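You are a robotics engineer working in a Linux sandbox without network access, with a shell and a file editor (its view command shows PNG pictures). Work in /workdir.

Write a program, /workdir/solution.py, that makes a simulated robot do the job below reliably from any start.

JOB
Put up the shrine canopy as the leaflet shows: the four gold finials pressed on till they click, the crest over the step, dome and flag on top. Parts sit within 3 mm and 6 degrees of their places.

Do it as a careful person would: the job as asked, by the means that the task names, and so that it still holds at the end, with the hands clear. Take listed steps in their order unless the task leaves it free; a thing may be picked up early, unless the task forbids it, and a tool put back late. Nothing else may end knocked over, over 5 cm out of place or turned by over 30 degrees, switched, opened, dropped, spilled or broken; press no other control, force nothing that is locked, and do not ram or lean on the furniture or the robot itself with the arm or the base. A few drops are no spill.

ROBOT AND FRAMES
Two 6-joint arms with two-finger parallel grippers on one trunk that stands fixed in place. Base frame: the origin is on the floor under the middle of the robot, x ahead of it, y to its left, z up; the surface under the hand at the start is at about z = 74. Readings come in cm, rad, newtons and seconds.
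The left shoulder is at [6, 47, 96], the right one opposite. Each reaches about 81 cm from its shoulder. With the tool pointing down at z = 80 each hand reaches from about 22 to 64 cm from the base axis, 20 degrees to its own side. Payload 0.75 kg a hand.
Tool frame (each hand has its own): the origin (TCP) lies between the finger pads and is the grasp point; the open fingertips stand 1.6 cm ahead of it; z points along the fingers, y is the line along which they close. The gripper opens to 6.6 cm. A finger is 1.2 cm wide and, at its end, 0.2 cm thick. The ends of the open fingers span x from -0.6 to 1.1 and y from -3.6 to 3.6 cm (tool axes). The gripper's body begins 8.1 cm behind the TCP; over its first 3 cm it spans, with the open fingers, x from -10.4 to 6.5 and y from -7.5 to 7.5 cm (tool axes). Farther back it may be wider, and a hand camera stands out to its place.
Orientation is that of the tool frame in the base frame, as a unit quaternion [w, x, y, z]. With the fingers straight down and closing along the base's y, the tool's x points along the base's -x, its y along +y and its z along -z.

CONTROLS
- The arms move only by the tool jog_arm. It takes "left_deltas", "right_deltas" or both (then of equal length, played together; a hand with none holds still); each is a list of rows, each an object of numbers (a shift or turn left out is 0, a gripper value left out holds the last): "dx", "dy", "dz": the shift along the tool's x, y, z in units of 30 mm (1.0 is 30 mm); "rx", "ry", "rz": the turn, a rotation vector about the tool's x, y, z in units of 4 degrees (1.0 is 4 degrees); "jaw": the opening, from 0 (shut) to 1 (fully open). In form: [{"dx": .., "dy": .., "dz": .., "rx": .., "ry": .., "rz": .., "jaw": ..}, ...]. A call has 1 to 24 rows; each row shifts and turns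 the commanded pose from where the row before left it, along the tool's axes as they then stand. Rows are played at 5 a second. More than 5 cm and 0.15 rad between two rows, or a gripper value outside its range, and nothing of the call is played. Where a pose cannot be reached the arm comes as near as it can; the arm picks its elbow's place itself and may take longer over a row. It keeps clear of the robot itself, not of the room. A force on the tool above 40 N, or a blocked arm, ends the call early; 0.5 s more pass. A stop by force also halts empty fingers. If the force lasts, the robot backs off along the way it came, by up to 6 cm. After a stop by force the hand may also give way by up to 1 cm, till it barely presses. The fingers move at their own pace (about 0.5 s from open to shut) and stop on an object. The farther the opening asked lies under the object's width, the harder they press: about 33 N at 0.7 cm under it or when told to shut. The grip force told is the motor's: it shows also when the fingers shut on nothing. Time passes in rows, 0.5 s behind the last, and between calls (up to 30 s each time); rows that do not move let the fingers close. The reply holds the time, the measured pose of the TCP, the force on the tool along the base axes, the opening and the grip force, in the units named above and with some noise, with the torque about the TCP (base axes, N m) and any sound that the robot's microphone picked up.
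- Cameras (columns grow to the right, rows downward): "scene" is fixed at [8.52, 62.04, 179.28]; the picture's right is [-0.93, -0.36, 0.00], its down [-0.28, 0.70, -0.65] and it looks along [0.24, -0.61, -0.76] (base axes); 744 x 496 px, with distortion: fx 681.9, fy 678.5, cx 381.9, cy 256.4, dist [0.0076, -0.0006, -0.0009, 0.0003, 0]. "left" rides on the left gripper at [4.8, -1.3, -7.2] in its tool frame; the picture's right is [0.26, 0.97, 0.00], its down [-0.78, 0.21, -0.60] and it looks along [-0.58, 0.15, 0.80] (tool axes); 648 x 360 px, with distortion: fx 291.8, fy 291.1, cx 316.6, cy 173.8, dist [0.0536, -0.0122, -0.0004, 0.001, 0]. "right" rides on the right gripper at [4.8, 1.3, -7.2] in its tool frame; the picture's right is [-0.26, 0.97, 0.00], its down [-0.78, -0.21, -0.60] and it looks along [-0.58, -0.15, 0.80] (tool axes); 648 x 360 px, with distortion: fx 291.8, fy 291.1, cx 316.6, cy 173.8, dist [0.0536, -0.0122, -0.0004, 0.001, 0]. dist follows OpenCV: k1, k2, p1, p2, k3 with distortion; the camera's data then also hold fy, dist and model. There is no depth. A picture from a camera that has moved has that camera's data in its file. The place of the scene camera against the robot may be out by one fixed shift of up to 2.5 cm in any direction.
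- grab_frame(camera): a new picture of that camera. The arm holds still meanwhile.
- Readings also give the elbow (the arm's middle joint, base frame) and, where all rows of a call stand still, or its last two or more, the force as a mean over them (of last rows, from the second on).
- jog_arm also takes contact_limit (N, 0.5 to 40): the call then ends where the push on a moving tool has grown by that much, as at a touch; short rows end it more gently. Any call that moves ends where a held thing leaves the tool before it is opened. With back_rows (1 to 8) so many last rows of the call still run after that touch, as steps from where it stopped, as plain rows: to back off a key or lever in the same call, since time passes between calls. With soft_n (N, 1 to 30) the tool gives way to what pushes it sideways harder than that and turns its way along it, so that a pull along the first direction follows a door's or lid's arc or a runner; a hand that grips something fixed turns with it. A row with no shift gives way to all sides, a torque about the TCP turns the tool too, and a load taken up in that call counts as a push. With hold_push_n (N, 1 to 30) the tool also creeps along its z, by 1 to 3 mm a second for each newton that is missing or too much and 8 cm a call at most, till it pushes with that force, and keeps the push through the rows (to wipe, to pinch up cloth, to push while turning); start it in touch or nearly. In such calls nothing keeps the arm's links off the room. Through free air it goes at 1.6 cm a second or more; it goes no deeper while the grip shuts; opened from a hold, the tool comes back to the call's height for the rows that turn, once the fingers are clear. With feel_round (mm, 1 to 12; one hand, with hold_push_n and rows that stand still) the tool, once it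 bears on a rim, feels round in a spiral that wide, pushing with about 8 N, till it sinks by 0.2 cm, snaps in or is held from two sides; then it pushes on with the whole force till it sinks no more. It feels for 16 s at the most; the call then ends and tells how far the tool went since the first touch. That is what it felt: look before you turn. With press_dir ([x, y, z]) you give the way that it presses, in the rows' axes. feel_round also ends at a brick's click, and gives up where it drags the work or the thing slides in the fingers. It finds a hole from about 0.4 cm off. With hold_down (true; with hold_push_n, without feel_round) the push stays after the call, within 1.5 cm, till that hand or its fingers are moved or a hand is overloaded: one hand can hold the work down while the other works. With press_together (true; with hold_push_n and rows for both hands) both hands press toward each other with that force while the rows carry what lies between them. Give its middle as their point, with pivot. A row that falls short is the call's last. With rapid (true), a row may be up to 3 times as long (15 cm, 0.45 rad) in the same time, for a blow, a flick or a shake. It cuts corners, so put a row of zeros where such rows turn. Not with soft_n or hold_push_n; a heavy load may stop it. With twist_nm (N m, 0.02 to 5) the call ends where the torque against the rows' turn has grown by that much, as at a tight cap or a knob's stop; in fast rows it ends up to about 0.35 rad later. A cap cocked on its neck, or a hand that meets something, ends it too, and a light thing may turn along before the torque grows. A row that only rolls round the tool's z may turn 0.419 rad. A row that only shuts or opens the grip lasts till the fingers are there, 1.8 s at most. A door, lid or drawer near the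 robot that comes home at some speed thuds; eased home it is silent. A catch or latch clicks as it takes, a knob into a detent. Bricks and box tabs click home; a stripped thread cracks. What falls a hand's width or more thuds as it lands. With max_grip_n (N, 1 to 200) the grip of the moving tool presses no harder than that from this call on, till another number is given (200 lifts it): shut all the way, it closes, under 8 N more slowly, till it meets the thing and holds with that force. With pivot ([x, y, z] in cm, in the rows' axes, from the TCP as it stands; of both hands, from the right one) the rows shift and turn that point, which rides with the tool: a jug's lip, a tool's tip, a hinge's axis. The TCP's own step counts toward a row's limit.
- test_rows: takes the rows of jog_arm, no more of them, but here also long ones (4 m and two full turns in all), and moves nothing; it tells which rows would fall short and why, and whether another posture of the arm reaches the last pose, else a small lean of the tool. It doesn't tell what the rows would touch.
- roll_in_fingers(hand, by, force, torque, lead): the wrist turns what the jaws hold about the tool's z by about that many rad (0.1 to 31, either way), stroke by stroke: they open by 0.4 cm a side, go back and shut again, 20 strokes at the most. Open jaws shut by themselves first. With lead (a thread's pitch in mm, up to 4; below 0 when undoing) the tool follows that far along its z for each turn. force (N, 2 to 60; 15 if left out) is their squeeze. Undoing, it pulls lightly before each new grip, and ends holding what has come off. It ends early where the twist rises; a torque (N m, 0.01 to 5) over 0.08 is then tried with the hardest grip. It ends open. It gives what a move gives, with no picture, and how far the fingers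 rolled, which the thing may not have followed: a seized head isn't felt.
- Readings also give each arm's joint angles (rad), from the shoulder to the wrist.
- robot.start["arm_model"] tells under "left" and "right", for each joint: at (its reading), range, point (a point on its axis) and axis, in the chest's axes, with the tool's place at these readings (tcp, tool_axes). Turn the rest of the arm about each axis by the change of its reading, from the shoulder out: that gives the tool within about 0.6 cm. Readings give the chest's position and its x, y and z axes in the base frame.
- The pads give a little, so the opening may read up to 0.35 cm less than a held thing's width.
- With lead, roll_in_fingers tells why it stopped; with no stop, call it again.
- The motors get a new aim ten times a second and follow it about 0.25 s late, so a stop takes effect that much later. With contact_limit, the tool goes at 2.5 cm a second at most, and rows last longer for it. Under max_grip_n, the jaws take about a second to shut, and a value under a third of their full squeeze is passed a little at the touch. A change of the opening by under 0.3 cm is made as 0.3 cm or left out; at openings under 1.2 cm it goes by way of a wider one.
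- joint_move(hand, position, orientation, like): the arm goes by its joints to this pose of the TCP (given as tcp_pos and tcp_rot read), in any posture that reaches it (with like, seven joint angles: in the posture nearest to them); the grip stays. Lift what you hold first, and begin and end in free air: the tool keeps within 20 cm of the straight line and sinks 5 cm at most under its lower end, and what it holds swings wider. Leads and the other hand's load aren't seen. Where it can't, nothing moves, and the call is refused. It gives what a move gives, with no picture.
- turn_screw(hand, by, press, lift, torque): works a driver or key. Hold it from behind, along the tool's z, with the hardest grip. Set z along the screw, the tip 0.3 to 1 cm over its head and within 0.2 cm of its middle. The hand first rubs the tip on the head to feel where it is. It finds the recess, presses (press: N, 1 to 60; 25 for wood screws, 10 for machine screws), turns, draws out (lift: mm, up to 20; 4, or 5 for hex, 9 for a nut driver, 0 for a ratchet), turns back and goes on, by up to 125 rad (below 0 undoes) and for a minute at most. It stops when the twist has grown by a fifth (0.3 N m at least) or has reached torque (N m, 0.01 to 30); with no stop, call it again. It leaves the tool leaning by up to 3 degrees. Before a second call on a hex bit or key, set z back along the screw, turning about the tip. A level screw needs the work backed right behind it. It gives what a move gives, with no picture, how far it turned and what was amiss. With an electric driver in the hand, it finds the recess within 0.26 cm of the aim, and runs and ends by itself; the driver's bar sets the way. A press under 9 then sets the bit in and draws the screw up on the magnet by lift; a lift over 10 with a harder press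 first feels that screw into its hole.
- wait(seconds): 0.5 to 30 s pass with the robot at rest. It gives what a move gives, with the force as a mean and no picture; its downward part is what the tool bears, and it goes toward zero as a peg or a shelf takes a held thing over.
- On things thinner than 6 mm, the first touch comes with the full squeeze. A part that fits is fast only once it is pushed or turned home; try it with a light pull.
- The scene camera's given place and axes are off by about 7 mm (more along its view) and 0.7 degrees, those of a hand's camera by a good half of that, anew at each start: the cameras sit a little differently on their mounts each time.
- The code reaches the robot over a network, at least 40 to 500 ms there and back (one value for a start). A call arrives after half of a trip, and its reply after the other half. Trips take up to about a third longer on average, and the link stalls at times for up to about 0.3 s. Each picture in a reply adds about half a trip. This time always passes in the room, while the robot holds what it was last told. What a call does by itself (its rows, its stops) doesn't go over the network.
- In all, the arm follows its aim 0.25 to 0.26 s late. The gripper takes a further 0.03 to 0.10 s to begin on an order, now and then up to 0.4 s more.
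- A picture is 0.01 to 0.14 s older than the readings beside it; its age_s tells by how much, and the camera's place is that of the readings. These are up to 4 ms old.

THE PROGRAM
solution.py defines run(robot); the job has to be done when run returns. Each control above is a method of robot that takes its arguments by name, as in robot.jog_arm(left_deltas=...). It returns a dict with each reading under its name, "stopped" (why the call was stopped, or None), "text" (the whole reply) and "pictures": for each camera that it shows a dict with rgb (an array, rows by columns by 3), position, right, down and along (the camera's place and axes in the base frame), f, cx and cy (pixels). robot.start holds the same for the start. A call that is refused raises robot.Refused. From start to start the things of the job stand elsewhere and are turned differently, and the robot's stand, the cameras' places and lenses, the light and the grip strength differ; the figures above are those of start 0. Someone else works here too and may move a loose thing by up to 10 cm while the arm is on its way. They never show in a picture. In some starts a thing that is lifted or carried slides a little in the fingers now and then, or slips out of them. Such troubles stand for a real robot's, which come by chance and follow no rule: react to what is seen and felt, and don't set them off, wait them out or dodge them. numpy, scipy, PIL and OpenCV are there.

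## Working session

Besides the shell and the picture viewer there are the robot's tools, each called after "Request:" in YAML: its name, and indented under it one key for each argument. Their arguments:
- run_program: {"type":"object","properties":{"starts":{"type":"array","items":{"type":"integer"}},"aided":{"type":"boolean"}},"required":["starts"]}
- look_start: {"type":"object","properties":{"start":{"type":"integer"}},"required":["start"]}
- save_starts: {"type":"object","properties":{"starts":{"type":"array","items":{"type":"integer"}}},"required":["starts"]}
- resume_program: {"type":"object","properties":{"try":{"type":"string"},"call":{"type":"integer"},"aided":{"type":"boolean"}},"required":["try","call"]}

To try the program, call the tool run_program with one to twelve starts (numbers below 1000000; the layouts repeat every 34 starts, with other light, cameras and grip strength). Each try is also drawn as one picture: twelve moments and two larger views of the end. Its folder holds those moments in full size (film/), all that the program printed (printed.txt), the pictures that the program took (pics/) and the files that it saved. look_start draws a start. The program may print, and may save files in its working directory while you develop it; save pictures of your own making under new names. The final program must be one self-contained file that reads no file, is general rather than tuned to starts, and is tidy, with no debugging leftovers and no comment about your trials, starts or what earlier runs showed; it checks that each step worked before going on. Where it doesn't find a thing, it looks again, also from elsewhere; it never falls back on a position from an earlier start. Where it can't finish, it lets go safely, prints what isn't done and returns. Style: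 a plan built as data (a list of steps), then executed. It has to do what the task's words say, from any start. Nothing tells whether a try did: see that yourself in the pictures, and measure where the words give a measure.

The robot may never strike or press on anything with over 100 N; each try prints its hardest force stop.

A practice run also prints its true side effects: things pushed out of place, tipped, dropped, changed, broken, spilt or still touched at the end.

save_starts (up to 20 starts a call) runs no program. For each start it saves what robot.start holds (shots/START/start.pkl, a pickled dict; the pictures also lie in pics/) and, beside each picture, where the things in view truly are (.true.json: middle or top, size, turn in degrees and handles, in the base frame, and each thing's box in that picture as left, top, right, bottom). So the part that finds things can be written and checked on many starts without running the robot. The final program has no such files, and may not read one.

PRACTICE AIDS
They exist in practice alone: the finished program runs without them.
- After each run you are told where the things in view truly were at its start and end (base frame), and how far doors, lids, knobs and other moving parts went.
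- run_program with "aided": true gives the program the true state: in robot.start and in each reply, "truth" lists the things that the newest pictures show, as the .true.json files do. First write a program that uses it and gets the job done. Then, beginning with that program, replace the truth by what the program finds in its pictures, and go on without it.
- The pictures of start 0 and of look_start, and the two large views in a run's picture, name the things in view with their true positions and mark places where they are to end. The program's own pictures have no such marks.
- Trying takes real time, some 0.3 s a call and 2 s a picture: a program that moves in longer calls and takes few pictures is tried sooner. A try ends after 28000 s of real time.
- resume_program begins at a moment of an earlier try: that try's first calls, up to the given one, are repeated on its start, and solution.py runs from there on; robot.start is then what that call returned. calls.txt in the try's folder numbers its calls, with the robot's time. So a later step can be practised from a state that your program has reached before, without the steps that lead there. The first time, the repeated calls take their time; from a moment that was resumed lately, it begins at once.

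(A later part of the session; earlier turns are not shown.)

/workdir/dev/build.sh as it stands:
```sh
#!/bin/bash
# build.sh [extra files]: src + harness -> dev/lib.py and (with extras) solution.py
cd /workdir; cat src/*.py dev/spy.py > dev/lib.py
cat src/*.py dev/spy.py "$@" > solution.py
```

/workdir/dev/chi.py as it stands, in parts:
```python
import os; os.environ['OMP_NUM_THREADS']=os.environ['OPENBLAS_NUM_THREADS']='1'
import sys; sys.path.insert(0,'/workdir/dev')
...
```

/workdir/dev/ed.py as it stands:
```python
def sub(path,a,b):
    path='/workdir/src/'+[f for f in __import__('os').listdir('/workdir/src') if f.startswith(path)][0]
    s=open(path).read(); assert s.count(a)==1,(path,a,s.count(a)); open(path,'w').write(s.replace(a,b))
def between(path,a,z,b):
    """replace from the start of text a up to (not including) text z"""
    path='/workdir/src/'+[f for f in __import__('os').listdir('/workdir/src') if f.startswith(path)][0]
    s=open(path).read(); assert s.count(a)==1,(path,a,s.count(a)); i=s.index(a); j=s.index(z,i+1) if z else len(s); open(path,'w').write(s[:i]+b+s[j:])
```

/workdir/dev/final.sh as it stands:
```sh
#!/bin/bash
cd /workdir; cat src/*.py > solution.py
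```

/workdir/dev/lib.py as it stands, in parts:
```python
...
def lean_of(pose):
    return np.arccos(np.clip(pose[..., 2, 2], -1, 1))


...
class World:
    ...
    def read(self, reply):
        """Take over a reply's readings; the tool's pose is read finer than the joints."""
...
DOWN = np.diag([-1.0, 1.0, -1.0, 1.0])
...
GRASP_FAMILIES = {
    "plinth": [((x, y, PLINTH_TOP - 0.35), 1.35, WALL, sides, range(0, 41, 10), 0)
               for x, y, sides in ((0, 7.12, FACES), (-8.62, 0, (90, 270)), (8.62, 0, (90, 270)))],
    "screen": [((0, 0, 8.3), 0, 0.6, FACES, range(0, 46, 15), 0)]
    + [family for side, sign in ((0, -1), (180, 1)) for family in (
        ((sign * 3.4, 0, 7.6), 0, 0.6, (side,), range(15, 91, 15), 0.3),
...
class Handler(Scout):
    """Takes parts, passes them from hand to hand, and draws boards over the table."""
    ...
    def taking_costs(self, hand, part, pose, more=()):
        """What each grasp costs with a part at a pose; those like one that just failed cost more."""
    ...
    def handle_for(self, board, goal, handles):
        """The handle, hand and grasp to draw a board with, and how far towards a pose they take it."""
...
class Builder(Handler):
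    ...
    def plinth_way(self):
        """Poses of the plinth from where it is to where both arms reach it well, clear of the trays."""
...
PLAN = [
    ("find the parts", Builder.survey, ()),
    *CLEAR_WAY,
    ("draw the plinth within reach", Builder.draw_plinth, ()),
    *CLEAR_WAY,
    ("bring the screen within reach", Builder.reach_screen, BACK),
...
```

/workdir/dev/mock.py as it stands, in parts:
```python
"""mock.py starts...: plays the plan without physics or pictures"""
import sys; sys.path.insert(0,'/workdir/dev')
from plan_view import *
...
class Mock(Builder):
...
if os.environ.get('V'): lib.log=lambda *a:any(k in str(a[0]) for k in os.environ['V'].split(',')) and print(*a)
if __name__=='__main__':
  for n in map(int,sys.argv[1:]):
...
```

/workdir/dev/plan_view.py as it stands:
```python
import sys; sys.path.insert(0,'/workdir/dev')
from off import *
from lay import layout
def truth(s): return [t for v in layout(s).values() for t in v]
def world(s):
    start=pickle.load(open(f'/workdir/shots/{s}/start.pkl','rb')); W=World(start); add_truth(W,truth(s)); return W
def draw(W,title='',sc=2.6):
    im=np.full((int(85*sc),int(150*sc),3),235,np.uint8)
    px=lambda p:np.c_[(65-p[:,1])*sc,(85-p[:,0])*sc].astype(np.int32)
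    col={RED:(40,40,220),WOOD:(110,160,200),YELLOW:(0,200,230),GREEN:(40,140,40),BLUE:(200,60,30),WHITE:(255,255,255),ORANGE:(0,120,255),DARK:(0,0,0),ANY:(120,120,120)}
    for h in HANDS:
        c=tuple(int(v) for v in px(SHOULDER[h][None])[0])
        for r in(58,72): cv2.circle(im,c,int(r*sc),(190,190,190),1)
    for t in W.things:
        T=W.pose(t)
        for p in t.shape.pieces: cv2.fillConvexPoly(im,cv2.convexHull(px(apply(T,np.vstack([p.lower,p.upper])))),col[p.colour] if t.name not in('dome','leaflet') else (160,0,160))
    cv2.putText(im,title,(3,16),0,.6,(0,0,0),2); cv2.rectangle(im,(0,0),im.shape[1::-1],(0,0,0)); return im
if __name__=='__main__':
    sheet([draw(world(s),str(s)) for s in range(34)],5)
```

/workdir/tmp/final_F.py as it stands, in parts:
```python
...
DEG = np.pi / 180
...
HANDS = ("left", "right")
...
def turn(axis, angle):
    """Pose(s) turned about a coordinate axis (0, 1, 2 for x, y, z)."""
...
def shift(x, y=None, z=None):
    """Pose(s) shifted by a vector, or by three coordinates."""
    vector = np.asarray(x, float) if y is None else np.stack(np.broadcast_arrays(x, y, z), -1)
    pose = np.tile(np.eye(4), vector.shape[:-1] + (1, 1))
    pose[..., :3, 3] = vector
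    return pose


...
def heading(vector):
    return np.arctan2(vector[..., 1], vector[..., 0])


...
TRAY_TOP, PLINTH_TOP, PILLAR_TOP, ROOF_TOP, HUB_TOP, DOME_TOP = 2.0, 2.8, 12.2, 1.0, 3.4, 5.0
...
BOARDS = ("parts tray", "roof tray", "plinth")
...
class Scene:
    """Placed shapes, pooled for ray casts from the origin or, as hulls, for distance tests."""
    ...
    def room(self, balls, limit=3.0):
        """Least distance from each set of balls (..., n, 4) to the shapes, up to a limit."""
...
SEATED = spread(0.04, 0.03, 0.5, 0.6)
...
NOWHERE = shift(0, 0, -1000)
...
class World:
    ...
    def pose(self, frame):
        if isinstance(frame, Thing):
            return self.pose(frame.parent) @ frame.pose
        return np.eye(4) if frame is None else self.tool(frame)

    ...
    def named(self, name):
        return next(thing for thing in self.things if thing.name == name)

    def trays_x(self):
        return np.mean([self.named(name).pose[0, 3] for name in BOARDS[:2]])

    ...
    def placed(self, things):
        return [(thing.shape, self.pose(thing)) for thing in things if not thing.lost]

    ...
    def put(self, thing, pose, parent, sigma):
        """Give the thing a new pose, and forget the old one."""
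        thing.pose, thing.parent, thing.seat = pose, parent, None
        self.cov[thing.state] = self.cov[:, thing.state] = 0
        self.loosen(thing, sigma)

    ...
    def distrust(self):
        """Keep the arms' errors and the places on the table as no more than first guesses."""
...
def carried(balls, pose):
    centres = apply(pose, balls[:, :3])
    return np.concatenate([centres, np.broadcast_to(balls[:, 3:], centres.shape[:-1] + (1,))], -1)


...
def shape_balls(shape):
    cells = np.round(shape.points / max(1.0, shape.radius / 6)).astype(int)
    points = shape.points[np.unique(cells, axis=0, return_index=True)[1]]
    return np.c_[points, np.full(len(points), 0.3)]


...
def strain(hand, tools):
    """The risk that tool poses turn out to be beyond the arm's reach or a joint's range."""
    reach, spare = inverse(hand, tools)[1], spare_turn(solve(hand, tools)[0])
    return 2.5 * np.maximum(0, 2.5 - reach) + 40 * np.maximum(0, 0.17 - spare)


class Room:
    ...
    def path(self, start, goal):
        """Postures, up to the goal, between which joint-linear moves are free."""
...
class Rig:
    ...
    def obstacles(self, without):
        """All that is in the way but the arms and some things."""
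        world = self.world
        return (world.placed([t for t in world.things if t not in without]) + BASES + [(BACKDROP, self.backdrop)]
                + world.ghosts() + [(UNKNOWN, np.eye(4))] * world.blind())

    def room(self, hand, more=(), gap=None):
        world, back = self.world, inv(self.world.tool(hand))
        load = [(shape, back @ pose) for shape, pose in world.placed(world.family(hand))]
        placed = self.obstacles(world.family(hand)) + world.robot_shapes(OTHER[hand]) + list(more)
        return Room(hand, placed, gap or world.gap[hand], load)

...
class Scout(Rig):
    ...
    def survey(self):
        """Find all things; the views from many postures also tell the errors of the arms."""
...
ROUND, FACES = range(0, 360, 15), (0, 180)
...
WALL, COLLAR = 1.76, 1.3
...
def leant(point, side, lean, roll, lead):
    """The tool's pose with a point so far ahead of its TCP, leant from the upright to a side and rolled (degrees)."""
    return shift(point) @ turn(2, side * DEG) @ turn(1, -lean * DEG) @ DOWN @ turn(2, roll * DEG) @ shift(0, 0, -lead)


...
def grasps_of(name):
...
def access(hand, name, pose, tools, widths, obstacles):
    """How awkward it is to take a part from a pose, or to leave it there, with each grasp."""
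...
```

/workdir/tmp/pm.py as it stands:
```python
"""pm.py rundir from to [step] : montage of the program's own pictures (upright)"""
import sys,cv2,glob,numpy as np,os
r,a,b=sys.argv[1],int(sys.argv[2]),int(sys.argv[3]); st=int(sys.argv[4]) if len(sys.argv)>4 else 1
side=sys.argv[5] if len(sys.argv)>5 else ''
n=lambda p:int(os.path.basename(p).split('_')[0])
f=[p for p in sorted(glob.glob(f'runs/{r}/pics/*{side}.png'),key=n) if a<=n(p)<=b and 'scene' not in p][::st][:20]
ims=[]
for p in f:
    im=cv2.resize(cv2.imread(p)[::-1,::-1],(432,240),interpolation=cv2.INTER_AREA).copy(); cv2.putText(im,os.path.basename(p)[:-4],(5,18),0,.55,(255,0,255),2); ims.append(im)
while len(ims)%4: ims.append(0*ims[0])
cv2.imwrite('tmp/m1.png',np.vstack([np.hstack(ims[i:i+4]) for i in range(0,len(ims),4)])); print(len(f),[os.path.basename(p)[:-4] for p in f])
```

```bash
cd /workdir; cat src/*.py | diff - tmp/final_F.py | wc -l; cmp solution.py tmp/final_F.py && echo same
cat > dev/far.py <<'EOF'
"""far.py: which holds reach a plinth that was moved by up to 10 cm"""
import os; os.environ['OMP_NUM_THREADS']='1'
import sys; sys.path.insert(0,'/workdir/dev')
from mock import *
def cases(n,count=8):
    M=Mock(n); W=M.world; P=W.named('plinth'); home=P.pose.copy(); rng=np.random.default_rng(n)
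    for k in('dome','flag'): W.put(W.named(k),NOWHERE,None,SEATED)
    trays=Scene(W.placed(W.named(k) for k in BOARDS[:2])); out=[]
    for _ in range(400):
        a,r=rng.uniform(-1.7,1.7),rng.uniform(4,10); p=shift(r*np.cos(a),r*np.sin(a),0)@home@turn(2,rng.uniform(-12,12)*DEG)
        b=carried(shape_balls(P.shape),p)
        if trays.room(b)>.2 and b[:,0].max()<W.trays_x()+21: out.append(p)
    if n==4: out.insert(0,shift(62,4,74)@turn(2,-99*DEG)@shift(0,.9,0))
    return M,out[:count]
def family(ys,leans,tilts):
    T=[]
    for x,y,lean,tilt,roll in product((-8.62,8.62),ys,leans,tilts,FACES):
        T.append(shift(x,y,PLINTH_TOP-.35)@turn(1,np.sign(x)*tilt*DEG)@leant((0,0,0),SIDE,lean,roll,1.35))
    return np.array(T)
SIDE=90 if leant((0,0,0),90,30,0,1)[1,2]>0 else 270
if __name__=='__main__':
    print(SIDE)
    F={'now':grasps_of('plinth').tools,'front':family((-1.8,),range(0,41,10),(0,)),'lean50':family((-1.8,),(45,50),(0,)),'lean60':family((-1.8,),(55,60),(0,)),'tilt':family((-1.8,),(20,30,40,50),(12,))}
    res={k:[] for k in F}
    for n in [4]+[k for k in range(34) if k!=4]:
        M,C=cases(n,4); W=M.world; P=W.named('plinth')
        for p in C:
            P.pose=p; row={}
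            for k,T in F.items():
                row[k]=min((access(h,'plinth',p,T,np.full(len(T),WALL),M.obstacles([P]))+strain(h,p@T)).min() for h in HANDS); res[k].append(row[k])
            if row['now']>6: print(n,p[:2,3].round(1),round(np.degrees(heading(p[:,0]))),{k:round(float(v),1) for k,v in row.items()},flush=True)
    print(len(res['now']),{k:int((np.array(v)>6).sum()) for k,v in res.items()})
EOF
timeout 500 python3 dev/far.py 2>&1 | tail -50
```

```text
0
same
90
4 [62.9  3.9] -99 {'now': inf, 'front': inf, 'lean50': inf, 'lean60': inf, 'tilt': 5.1}
10 [65.6  6.7] -104 {'now': inf, 'front': inf, 'lean50': inf, 'lean60': inf, 'tilt': inf}
10 [66.6  3.5] -94 {'now': inf, 'front': 3.4, 'lean50': 2.0, 'lean60': 2.4, 'tilt': 1.9}
15 [62.8  0.5] -91 {'now': 6.6, 'front': 3.1, 'lean50': 2.3, 'lean60': 2.8, 'tilt': 1.1}
22 [55.5  8.3] -95 {'now': 6.2, 'front': 2.2, 'lean50': 2.3, 'lean60': 3.4, 'tilt': 1.4}
136 {'now': 5, 'front': 2, 'lean50': 2, 'lean60': 3, 'tilt': 1}
```

```bash
cd /workdir && cat > tmp/e3.py <<'EOF'
import sys; sys.path.insert(0,'/workdir/dev')
from ed import sub
sub('70','''# Point between the pads, its lead over the TCP, width, sides, leans from the part's axis, cost.
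''','''# Point between the pads, its lead over the TCP, width, sides, leans from the part's axis, cost, and any tilt.
''')
sub('70','''(8.62, 0, (90, 270)))],
''','''(8.62, 0, (90, 270)))]
    + [((sign * 8.62, -1.6, PLINTH_TOP - depth), 1.35, WALL, (90,), range(20, 51, 10), cost, sign * tilt)
       for sign in (-1, 1) for depth, cost, tilt in ((0.35, 3, 0), (0.55, 5, 12))],
''')
sub('70','''def leant(point, side, lean, roll, lead):
    """The tool's pose with a point so far ahead of its TCP, leant from the upright to a side and rolled (degrees)."""
    return shift(point) @ turn(2, side * DEG) @ turn(1, -lean * DEG) @ DOWN @ turn(2, roll * DEG) @ shift(0, 0, -lead)
''','''def leant(point, side, lean, roll, lead, tilt=0):
    """The tool's pose with a point so far ahead of its TCP, leant to a side, rolled, and tilted about y (degrees)."""
    pointing = turn(1, tilt * DEG) @ turn(2, side * DEG) @ turn(1, -lean * DEG) @ DOWN @ turn(2, roll * DEG)
    return shift(point) @ pointing @ shift(0, 0, -lead)
''')
sub('70','for point, lead, width, sides, leans, cost in GRASP_FAMILIES[name]:','for point, lead, width, sides, leans, cost, *tilt in GRASP_FAMILIES[name]:')
sub('70','tool = leant(point, side, lean, roll, lead)\n','tool = leant(point, side, lean, roll, lead, *tilt)\n')
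sub('80','''        for share in (1, 0.6, 0.3):
            end, takes''','''        for share, limit in ((1, 9), (0.6, 9), (0.3, 18)):
            end, takes''')
sub('80','''                costs = self.taking_costs(hand, handle, world.pose(handle)) + access(
''','''                costs = grasps.costs * (handle is board) + self.taking_costs(hand, handle, world.pose(handle)) + access(
''')
sub('80','if cost < 9 + 4 * max(map(len, self.failed.values())):','if cost < limit + 4 * max(map(len, self.failed.values())):')
EOF
python3 tmp/e3.py && cat > dev/x_far.py <<'EOF'


# ---- test hook: begin from a resumed moment, tell the holds on boards, stop after the screen
_hf=Handler.handle_for
def _handle_for(s,board,goal,handles):
    r=_hf(s,board,goal,handles); g=grasps_of(r[0].name)
    print('hold',r[0].name,r[1],'cost',g.costs[r[2]],'lean %.0f'%np.degrees(lean_of(g.tools[r[2]]@DOWN)),board.pose[:2,3],'->',r[3][:2,3]); return r
Handler.handle_for=_handle_for
PLAN[:]=PLAN[:8]
_run2=run
def run(robot):
    st=dict(robot.wait(seconds=0.5)); st['pictures']={h:robot.grab_frame(camera=h)['pictures'][h] for h in HANDS}
    class R:
        start=st; Refused=robot.Refused
        def __getattr__(s,n): return getattr(robot,n)
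    _run2(R())
EOF
bash dev/build.sh dev/x_far.py && awk 'length>120' src/*.py && cat > tmp/hf.py <<'EOF'
import sys; sys.path.insert(0,'/workdir/dev')
from far import *
for n in (4,10,15,22):
    M,C=cases(n,4); W=M.world; P=W.named('plinth')
    for p in C:
        P.pose=p; goal=M.plinth_way()[-1]
        try:
            r=M.handle_for(P,goal,[P]); g=grasps_of('plinth'); print(n,p[:2,3].round(1),r[1],g.costs[r[2]],np.degrees(lean_of(g.tools[r[2]]@DOWN)).round(),r[3][:2,3].round(1))
        except NoWay as e: print(n,p[:2,3].round(1),e)
EOF
python3 tmp/hf.py; sed -n 160,175p runs/058_start276/calls.txt | tr '\n' ';'
```

```text
4 [62.9  3.9] right 5 41.0 [56.2  2.7]
4 [57.7 -8.7] right 0 10.0 [40.5  0. ]
4 [59.2  3.2] left 0 40.0 [40.5  0. ]
4 [60.1 -7.9] right 0 20.0 [40.5  0. ]
10 [58.5  6.6] left 0 20.0 [46.3  0. ]
10 [65.6  6.7] the plinth cannot be drawn
10 [66.6  3.5] left 3 50.0 [46.3  0. ]
10 [58.9  6.2] left 0 20.0 [46.3  0. ]
15 [62.8  0.5] right 3 50.0 [42. -3.]
15 [ 55.9 -12.4] right 0 10.0 [42. -3.]
15 [60.2 -0.8] right 0 40.0 [42. -3.]
15 [65.3 -3.8] right 0 40.0 [42. -3.]
22 [56.9 -2.4] right 0 20.0 [37.3  0. ]
22 [58.1  3.3] left 0 30.0 [37.3  0. ]
22 [55.5  8.3] left 0 0.0 [37.3  0. ]
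22 [59.7  1.3] left 0 30.0 [37.3  0. ]
160 328.7 s joint_move;161 329.9 s wait;162 331.8 s joint_move;163 333.1 s wait;164 333.3 s grab_frame;165 336.1 s joint_move;166 337.3 s wait;167 337.5 s grab_frame;168 339.6 s joint_move;169 340.8 s wait;170 341.0 s grab_frame;171 343.0 s joint_move;172 344.2 s wait;173 344.4 s grab_frame;174 350.7 s joint_move;175 351.9 s wait;
```

Request:
resume_program:
  try: "058_start276"
  call: 169

```text
start 276: the program ran to its end; ended at 770 s after 246 calls; force stops 0; side effects: none; picture: runs/059_start276/film.png
truly, at the start (base frame, cm): canopy plinth middle [55.7, -0.9, 75.4], turned -102.0 degrees; pillar middle [54.2, 36.3, 82.4], turned -77.0 degrees; pillar middle [55.4, 30.8, 82.4], turned -77.0 degrees; pillar middle [56.6, 25.4, 82.4], turned -77.0 degrees; pillar middle [57.8, 19.9, 82.4], turned -77.0 degrees; back screen middle [62.8, 29.6, 80.7], turned -77.0 degrees; side railing middle [47.4, 32.3, 77.2], turned -77.0 degrees; side railing middle [50.0, 20.6, 77.2], turned -77.0 degrees; canopy roof middle [55.9, -33.6, 77.7], turned -95.0 degrees; dome middle [38.8, -7.0, 77.1], turned -20.0 degrees; saffron flag middle [71.5, -16.0, 74.4], turned 82.0 degrees; crest middle [41.0, -39.0, 77.6], turned -95.0 degrees; gold finial middle [40.0, 33.2, 77.7], turned -77.0 degrees; gold finial middle [41.2, 27.7, 77.7], turned -77.0 degrees; gold finial middle [42.5, 22.2, 77.7], turned -77.0 degrees; gold finial middle [43.7, 16.8, 77.7], turned -77.0 degrees
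truly, at the end (base frame, cm): canopy plinth middle [39.9, 0.1, 75.4], turned -88.0 degrees; pillar middle [54.2, 36.3, 82.4], turned -77.0 degrees; pillar middle [55.4, 30.8, 82.4], turned -77.0 degrees; pillar middle [56.6, 25.4, 82.4], turned -77.0 degrees; pillar middle [57.8, 19.9, 82.4], turned -77.0 degrees; back screen middle [46.8, 0.4, 81.5], turned -88.0 degrees; side railing middle [47.4, 32.3, 77.2], turned -77.0 degrees; side railing middle [50.0, 20.6, 77.2], turned -77.0 degrees; canopy roof middle [55.9, -33.6, 77.7], turned -95.0 degrees; dome middle [42.2, -24.4, 77.9], turned -41.0 degrees; saffron flag middle [39.2, -58.1, 74.4], turned -136.0 degrees; crest middle [41.0, -39.0, 77.6], turned -95.0 degrees; gold finial middle [40.0, 33.2, 77.7], turned -77.0 degrees; gold finial middle [41.2, 27.7, 77.7], turned -77.0 degrees; gold finial middle [42.5, 22.2, 77.7], turned -77.0 degrees; gold finial middle [43.7, 16.8, 77.7], turned -77.0 degrees
hold plinth right cost 5 lean 41 [63.3   2.43] -> [56.62  1.7 ]
hold plinth left cost 0 lean 30 [56.62  1.39] -> [41.03 -0.  ]
The shrine canopy is up.
```

```bash
cd /workdir && grep -n -i "stop" runs/058_start280/calls.txt | head; python3 - <<'EOF'
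import re
L=open('/workdir/runs/058_start280/calls.txt').read().split('\n')
print(L[0],len(L))
EOF
python3 tmp/pm.py 058_start280 215 330 1
```

```text
1 1.6 s joint_move 1087
20 ['215_right', '216_left', '224_left', '227_left', '235_left', '240_left', '247_right', '253_right', '255_right', '262_left', '263_right', '271_right', '277_right', '278_left', '280_right', '281_left', '286_right', '287_left', '289_right', '290_left']
```

View /workdir/tmp/m1.png

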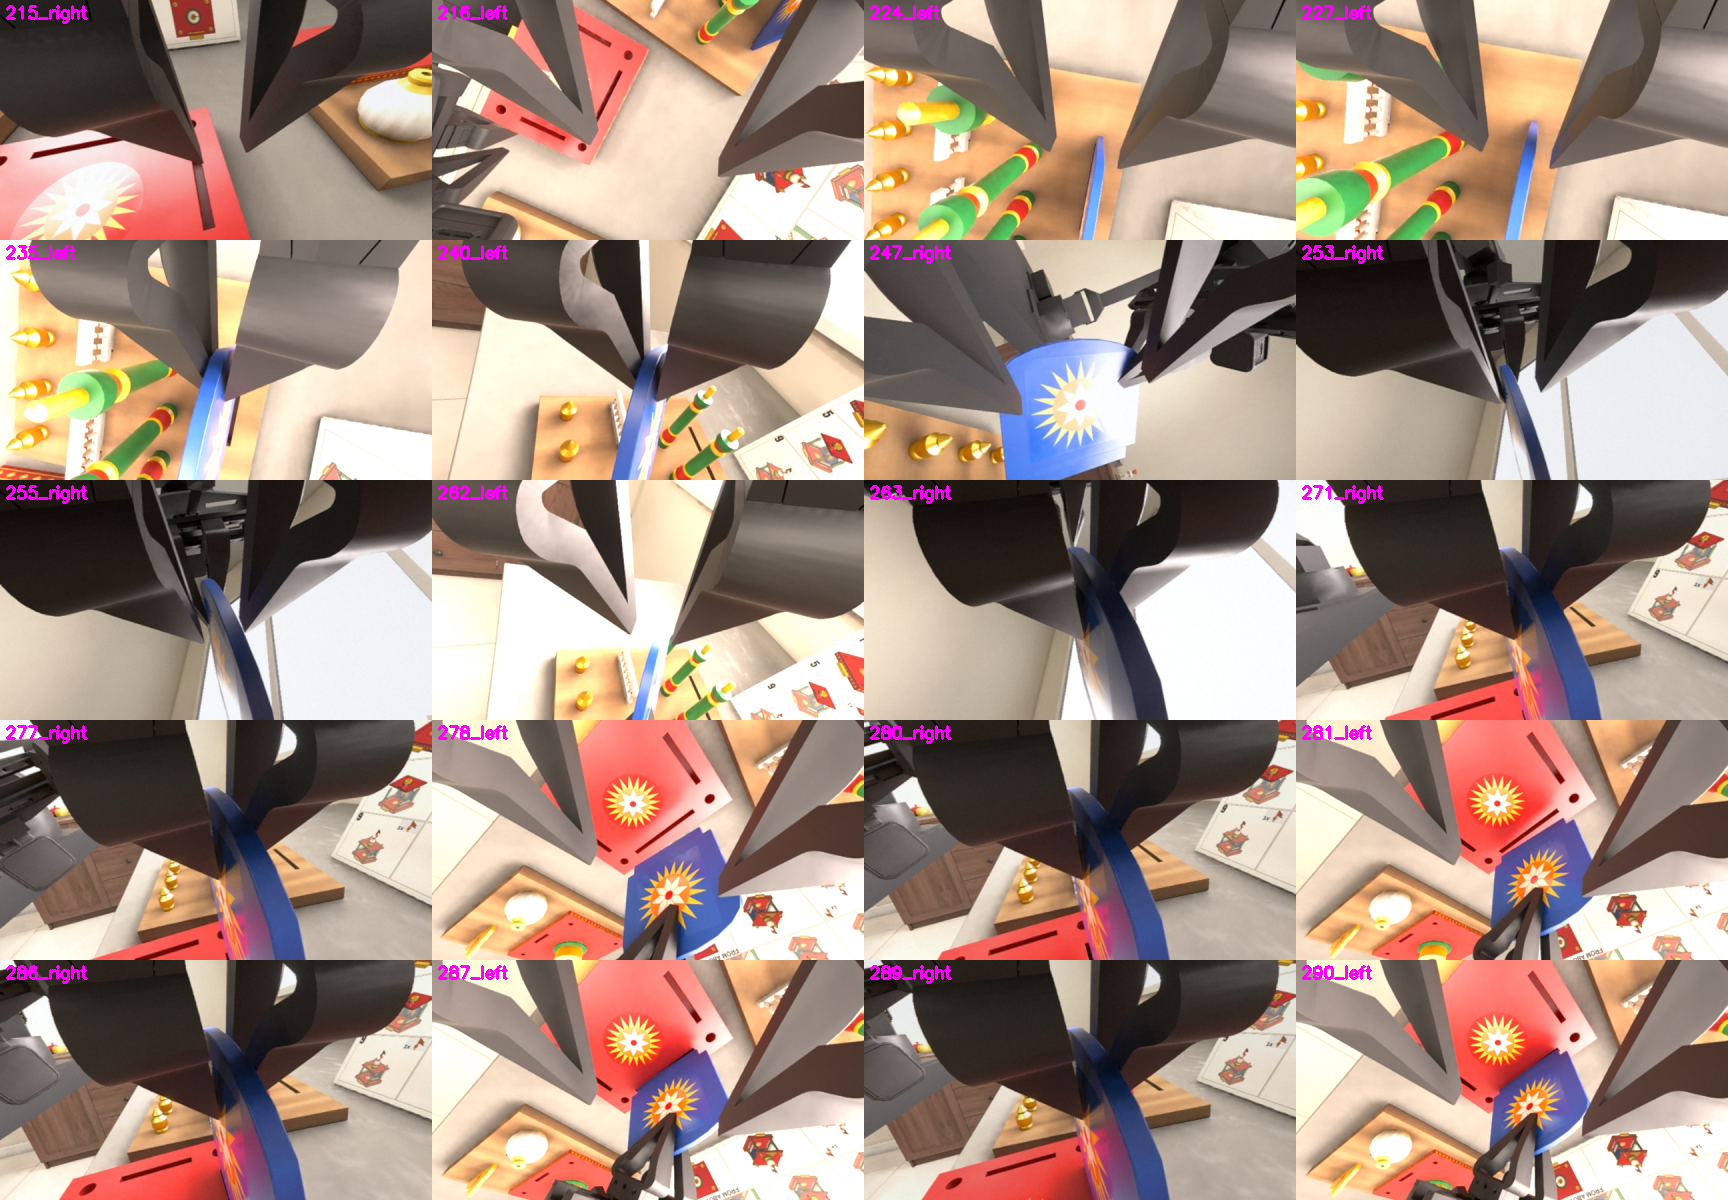

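```bash
cd /workdir && bash dev/final.sh && cp solution.py tmp/final_G.py && diff tmp/final_F.py solution.py; awk 'length>120' solution.py | wc -l
```

```text
1588c1588
< # Point between the pads, its lead over the TCP, width, sides, leans from the part's axis, cost.
---
> # Point between the pads, its lead over the TCP, width, sides, leans from the part's axis, cost, and any tilt.
1591c1591,1593
<                for x, y, sides in ((0, 7.12, FACES), (-8.62, 0, (90, 270)), (8.62, 0, (90, 270)))],
---
>                for x, y, sides in ((0, 7.12, FACES), (-8.62, 0, (90, 270)), (8.62, 0, (90, 270)))]
>     + [((sign * 8.62, -1.6, PLINTH_TOP - depth), 1.35, WALL, (90,), range(20, 51, 10), cost, sign * tilt)
>        for sign in (-1, 1) for depth, cost, tilt in ((0.35, 3, 0), (0.55, 5, 12))],
1628,1630c1630,1633
< def leant(point, side, lean, roll, lead):
<     """The tool's pose with a point so far ahead of its TCP, leant from the upright to a side and rolled (degrees)."""
<     return shift(point) @ turn(2, side * DEG) @ turn(1, -lean * DEG) @ DOWN @ turn(2, roll * DEG) @ shift(0, 0, -lead)
---
> def leant(point, side, lean, roll, lead, tilt=0):
>     """The tool's pose with a point so far ahead of its TCP, leant to a side, rolled, and tilted about y (degrees)."""
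>     pointing = turn(1, tilt * DEG) @ turn(2, side * DEG) @ turn(1, -lean * DEG) @ DOWN @ turn(2, roll * DEG)
>     return shift(point) @ pointing @ shift(0, 0, -lead)
1650c1653
<     for point, lead, width, sides, leans, cost in GRASP_FAMILIES[name]:
---
>     for point, lead, width, sides, leans, cost, *tilt in GRASP_FAMILIES[name]:
1654c1657
<             tool = leant(point, side, lean, roll, lead)
---
>             tool = leant(point, side, lean, roll, lead, *tilt)
2006c2009
<         for share in (1, 0.6, 0.3):
---
>         for share, limit in ((1, 9), (0.6, 9), (0.3, 18)):
2010c2013
<                 costs = self.taking_costs(hand, handle, world.pose(handle)) + access(
---
>                 costs = grasps.costs * (handle is board) + self.taking_costs(hand, handle, world.pose(handle)) + access(
2014c2017
<             if cost < 9 + 4 * max(map(len, self.failed.values())):
---
>             if cost < limit + 4 * max(map(len, self.failed.values())):
0
```

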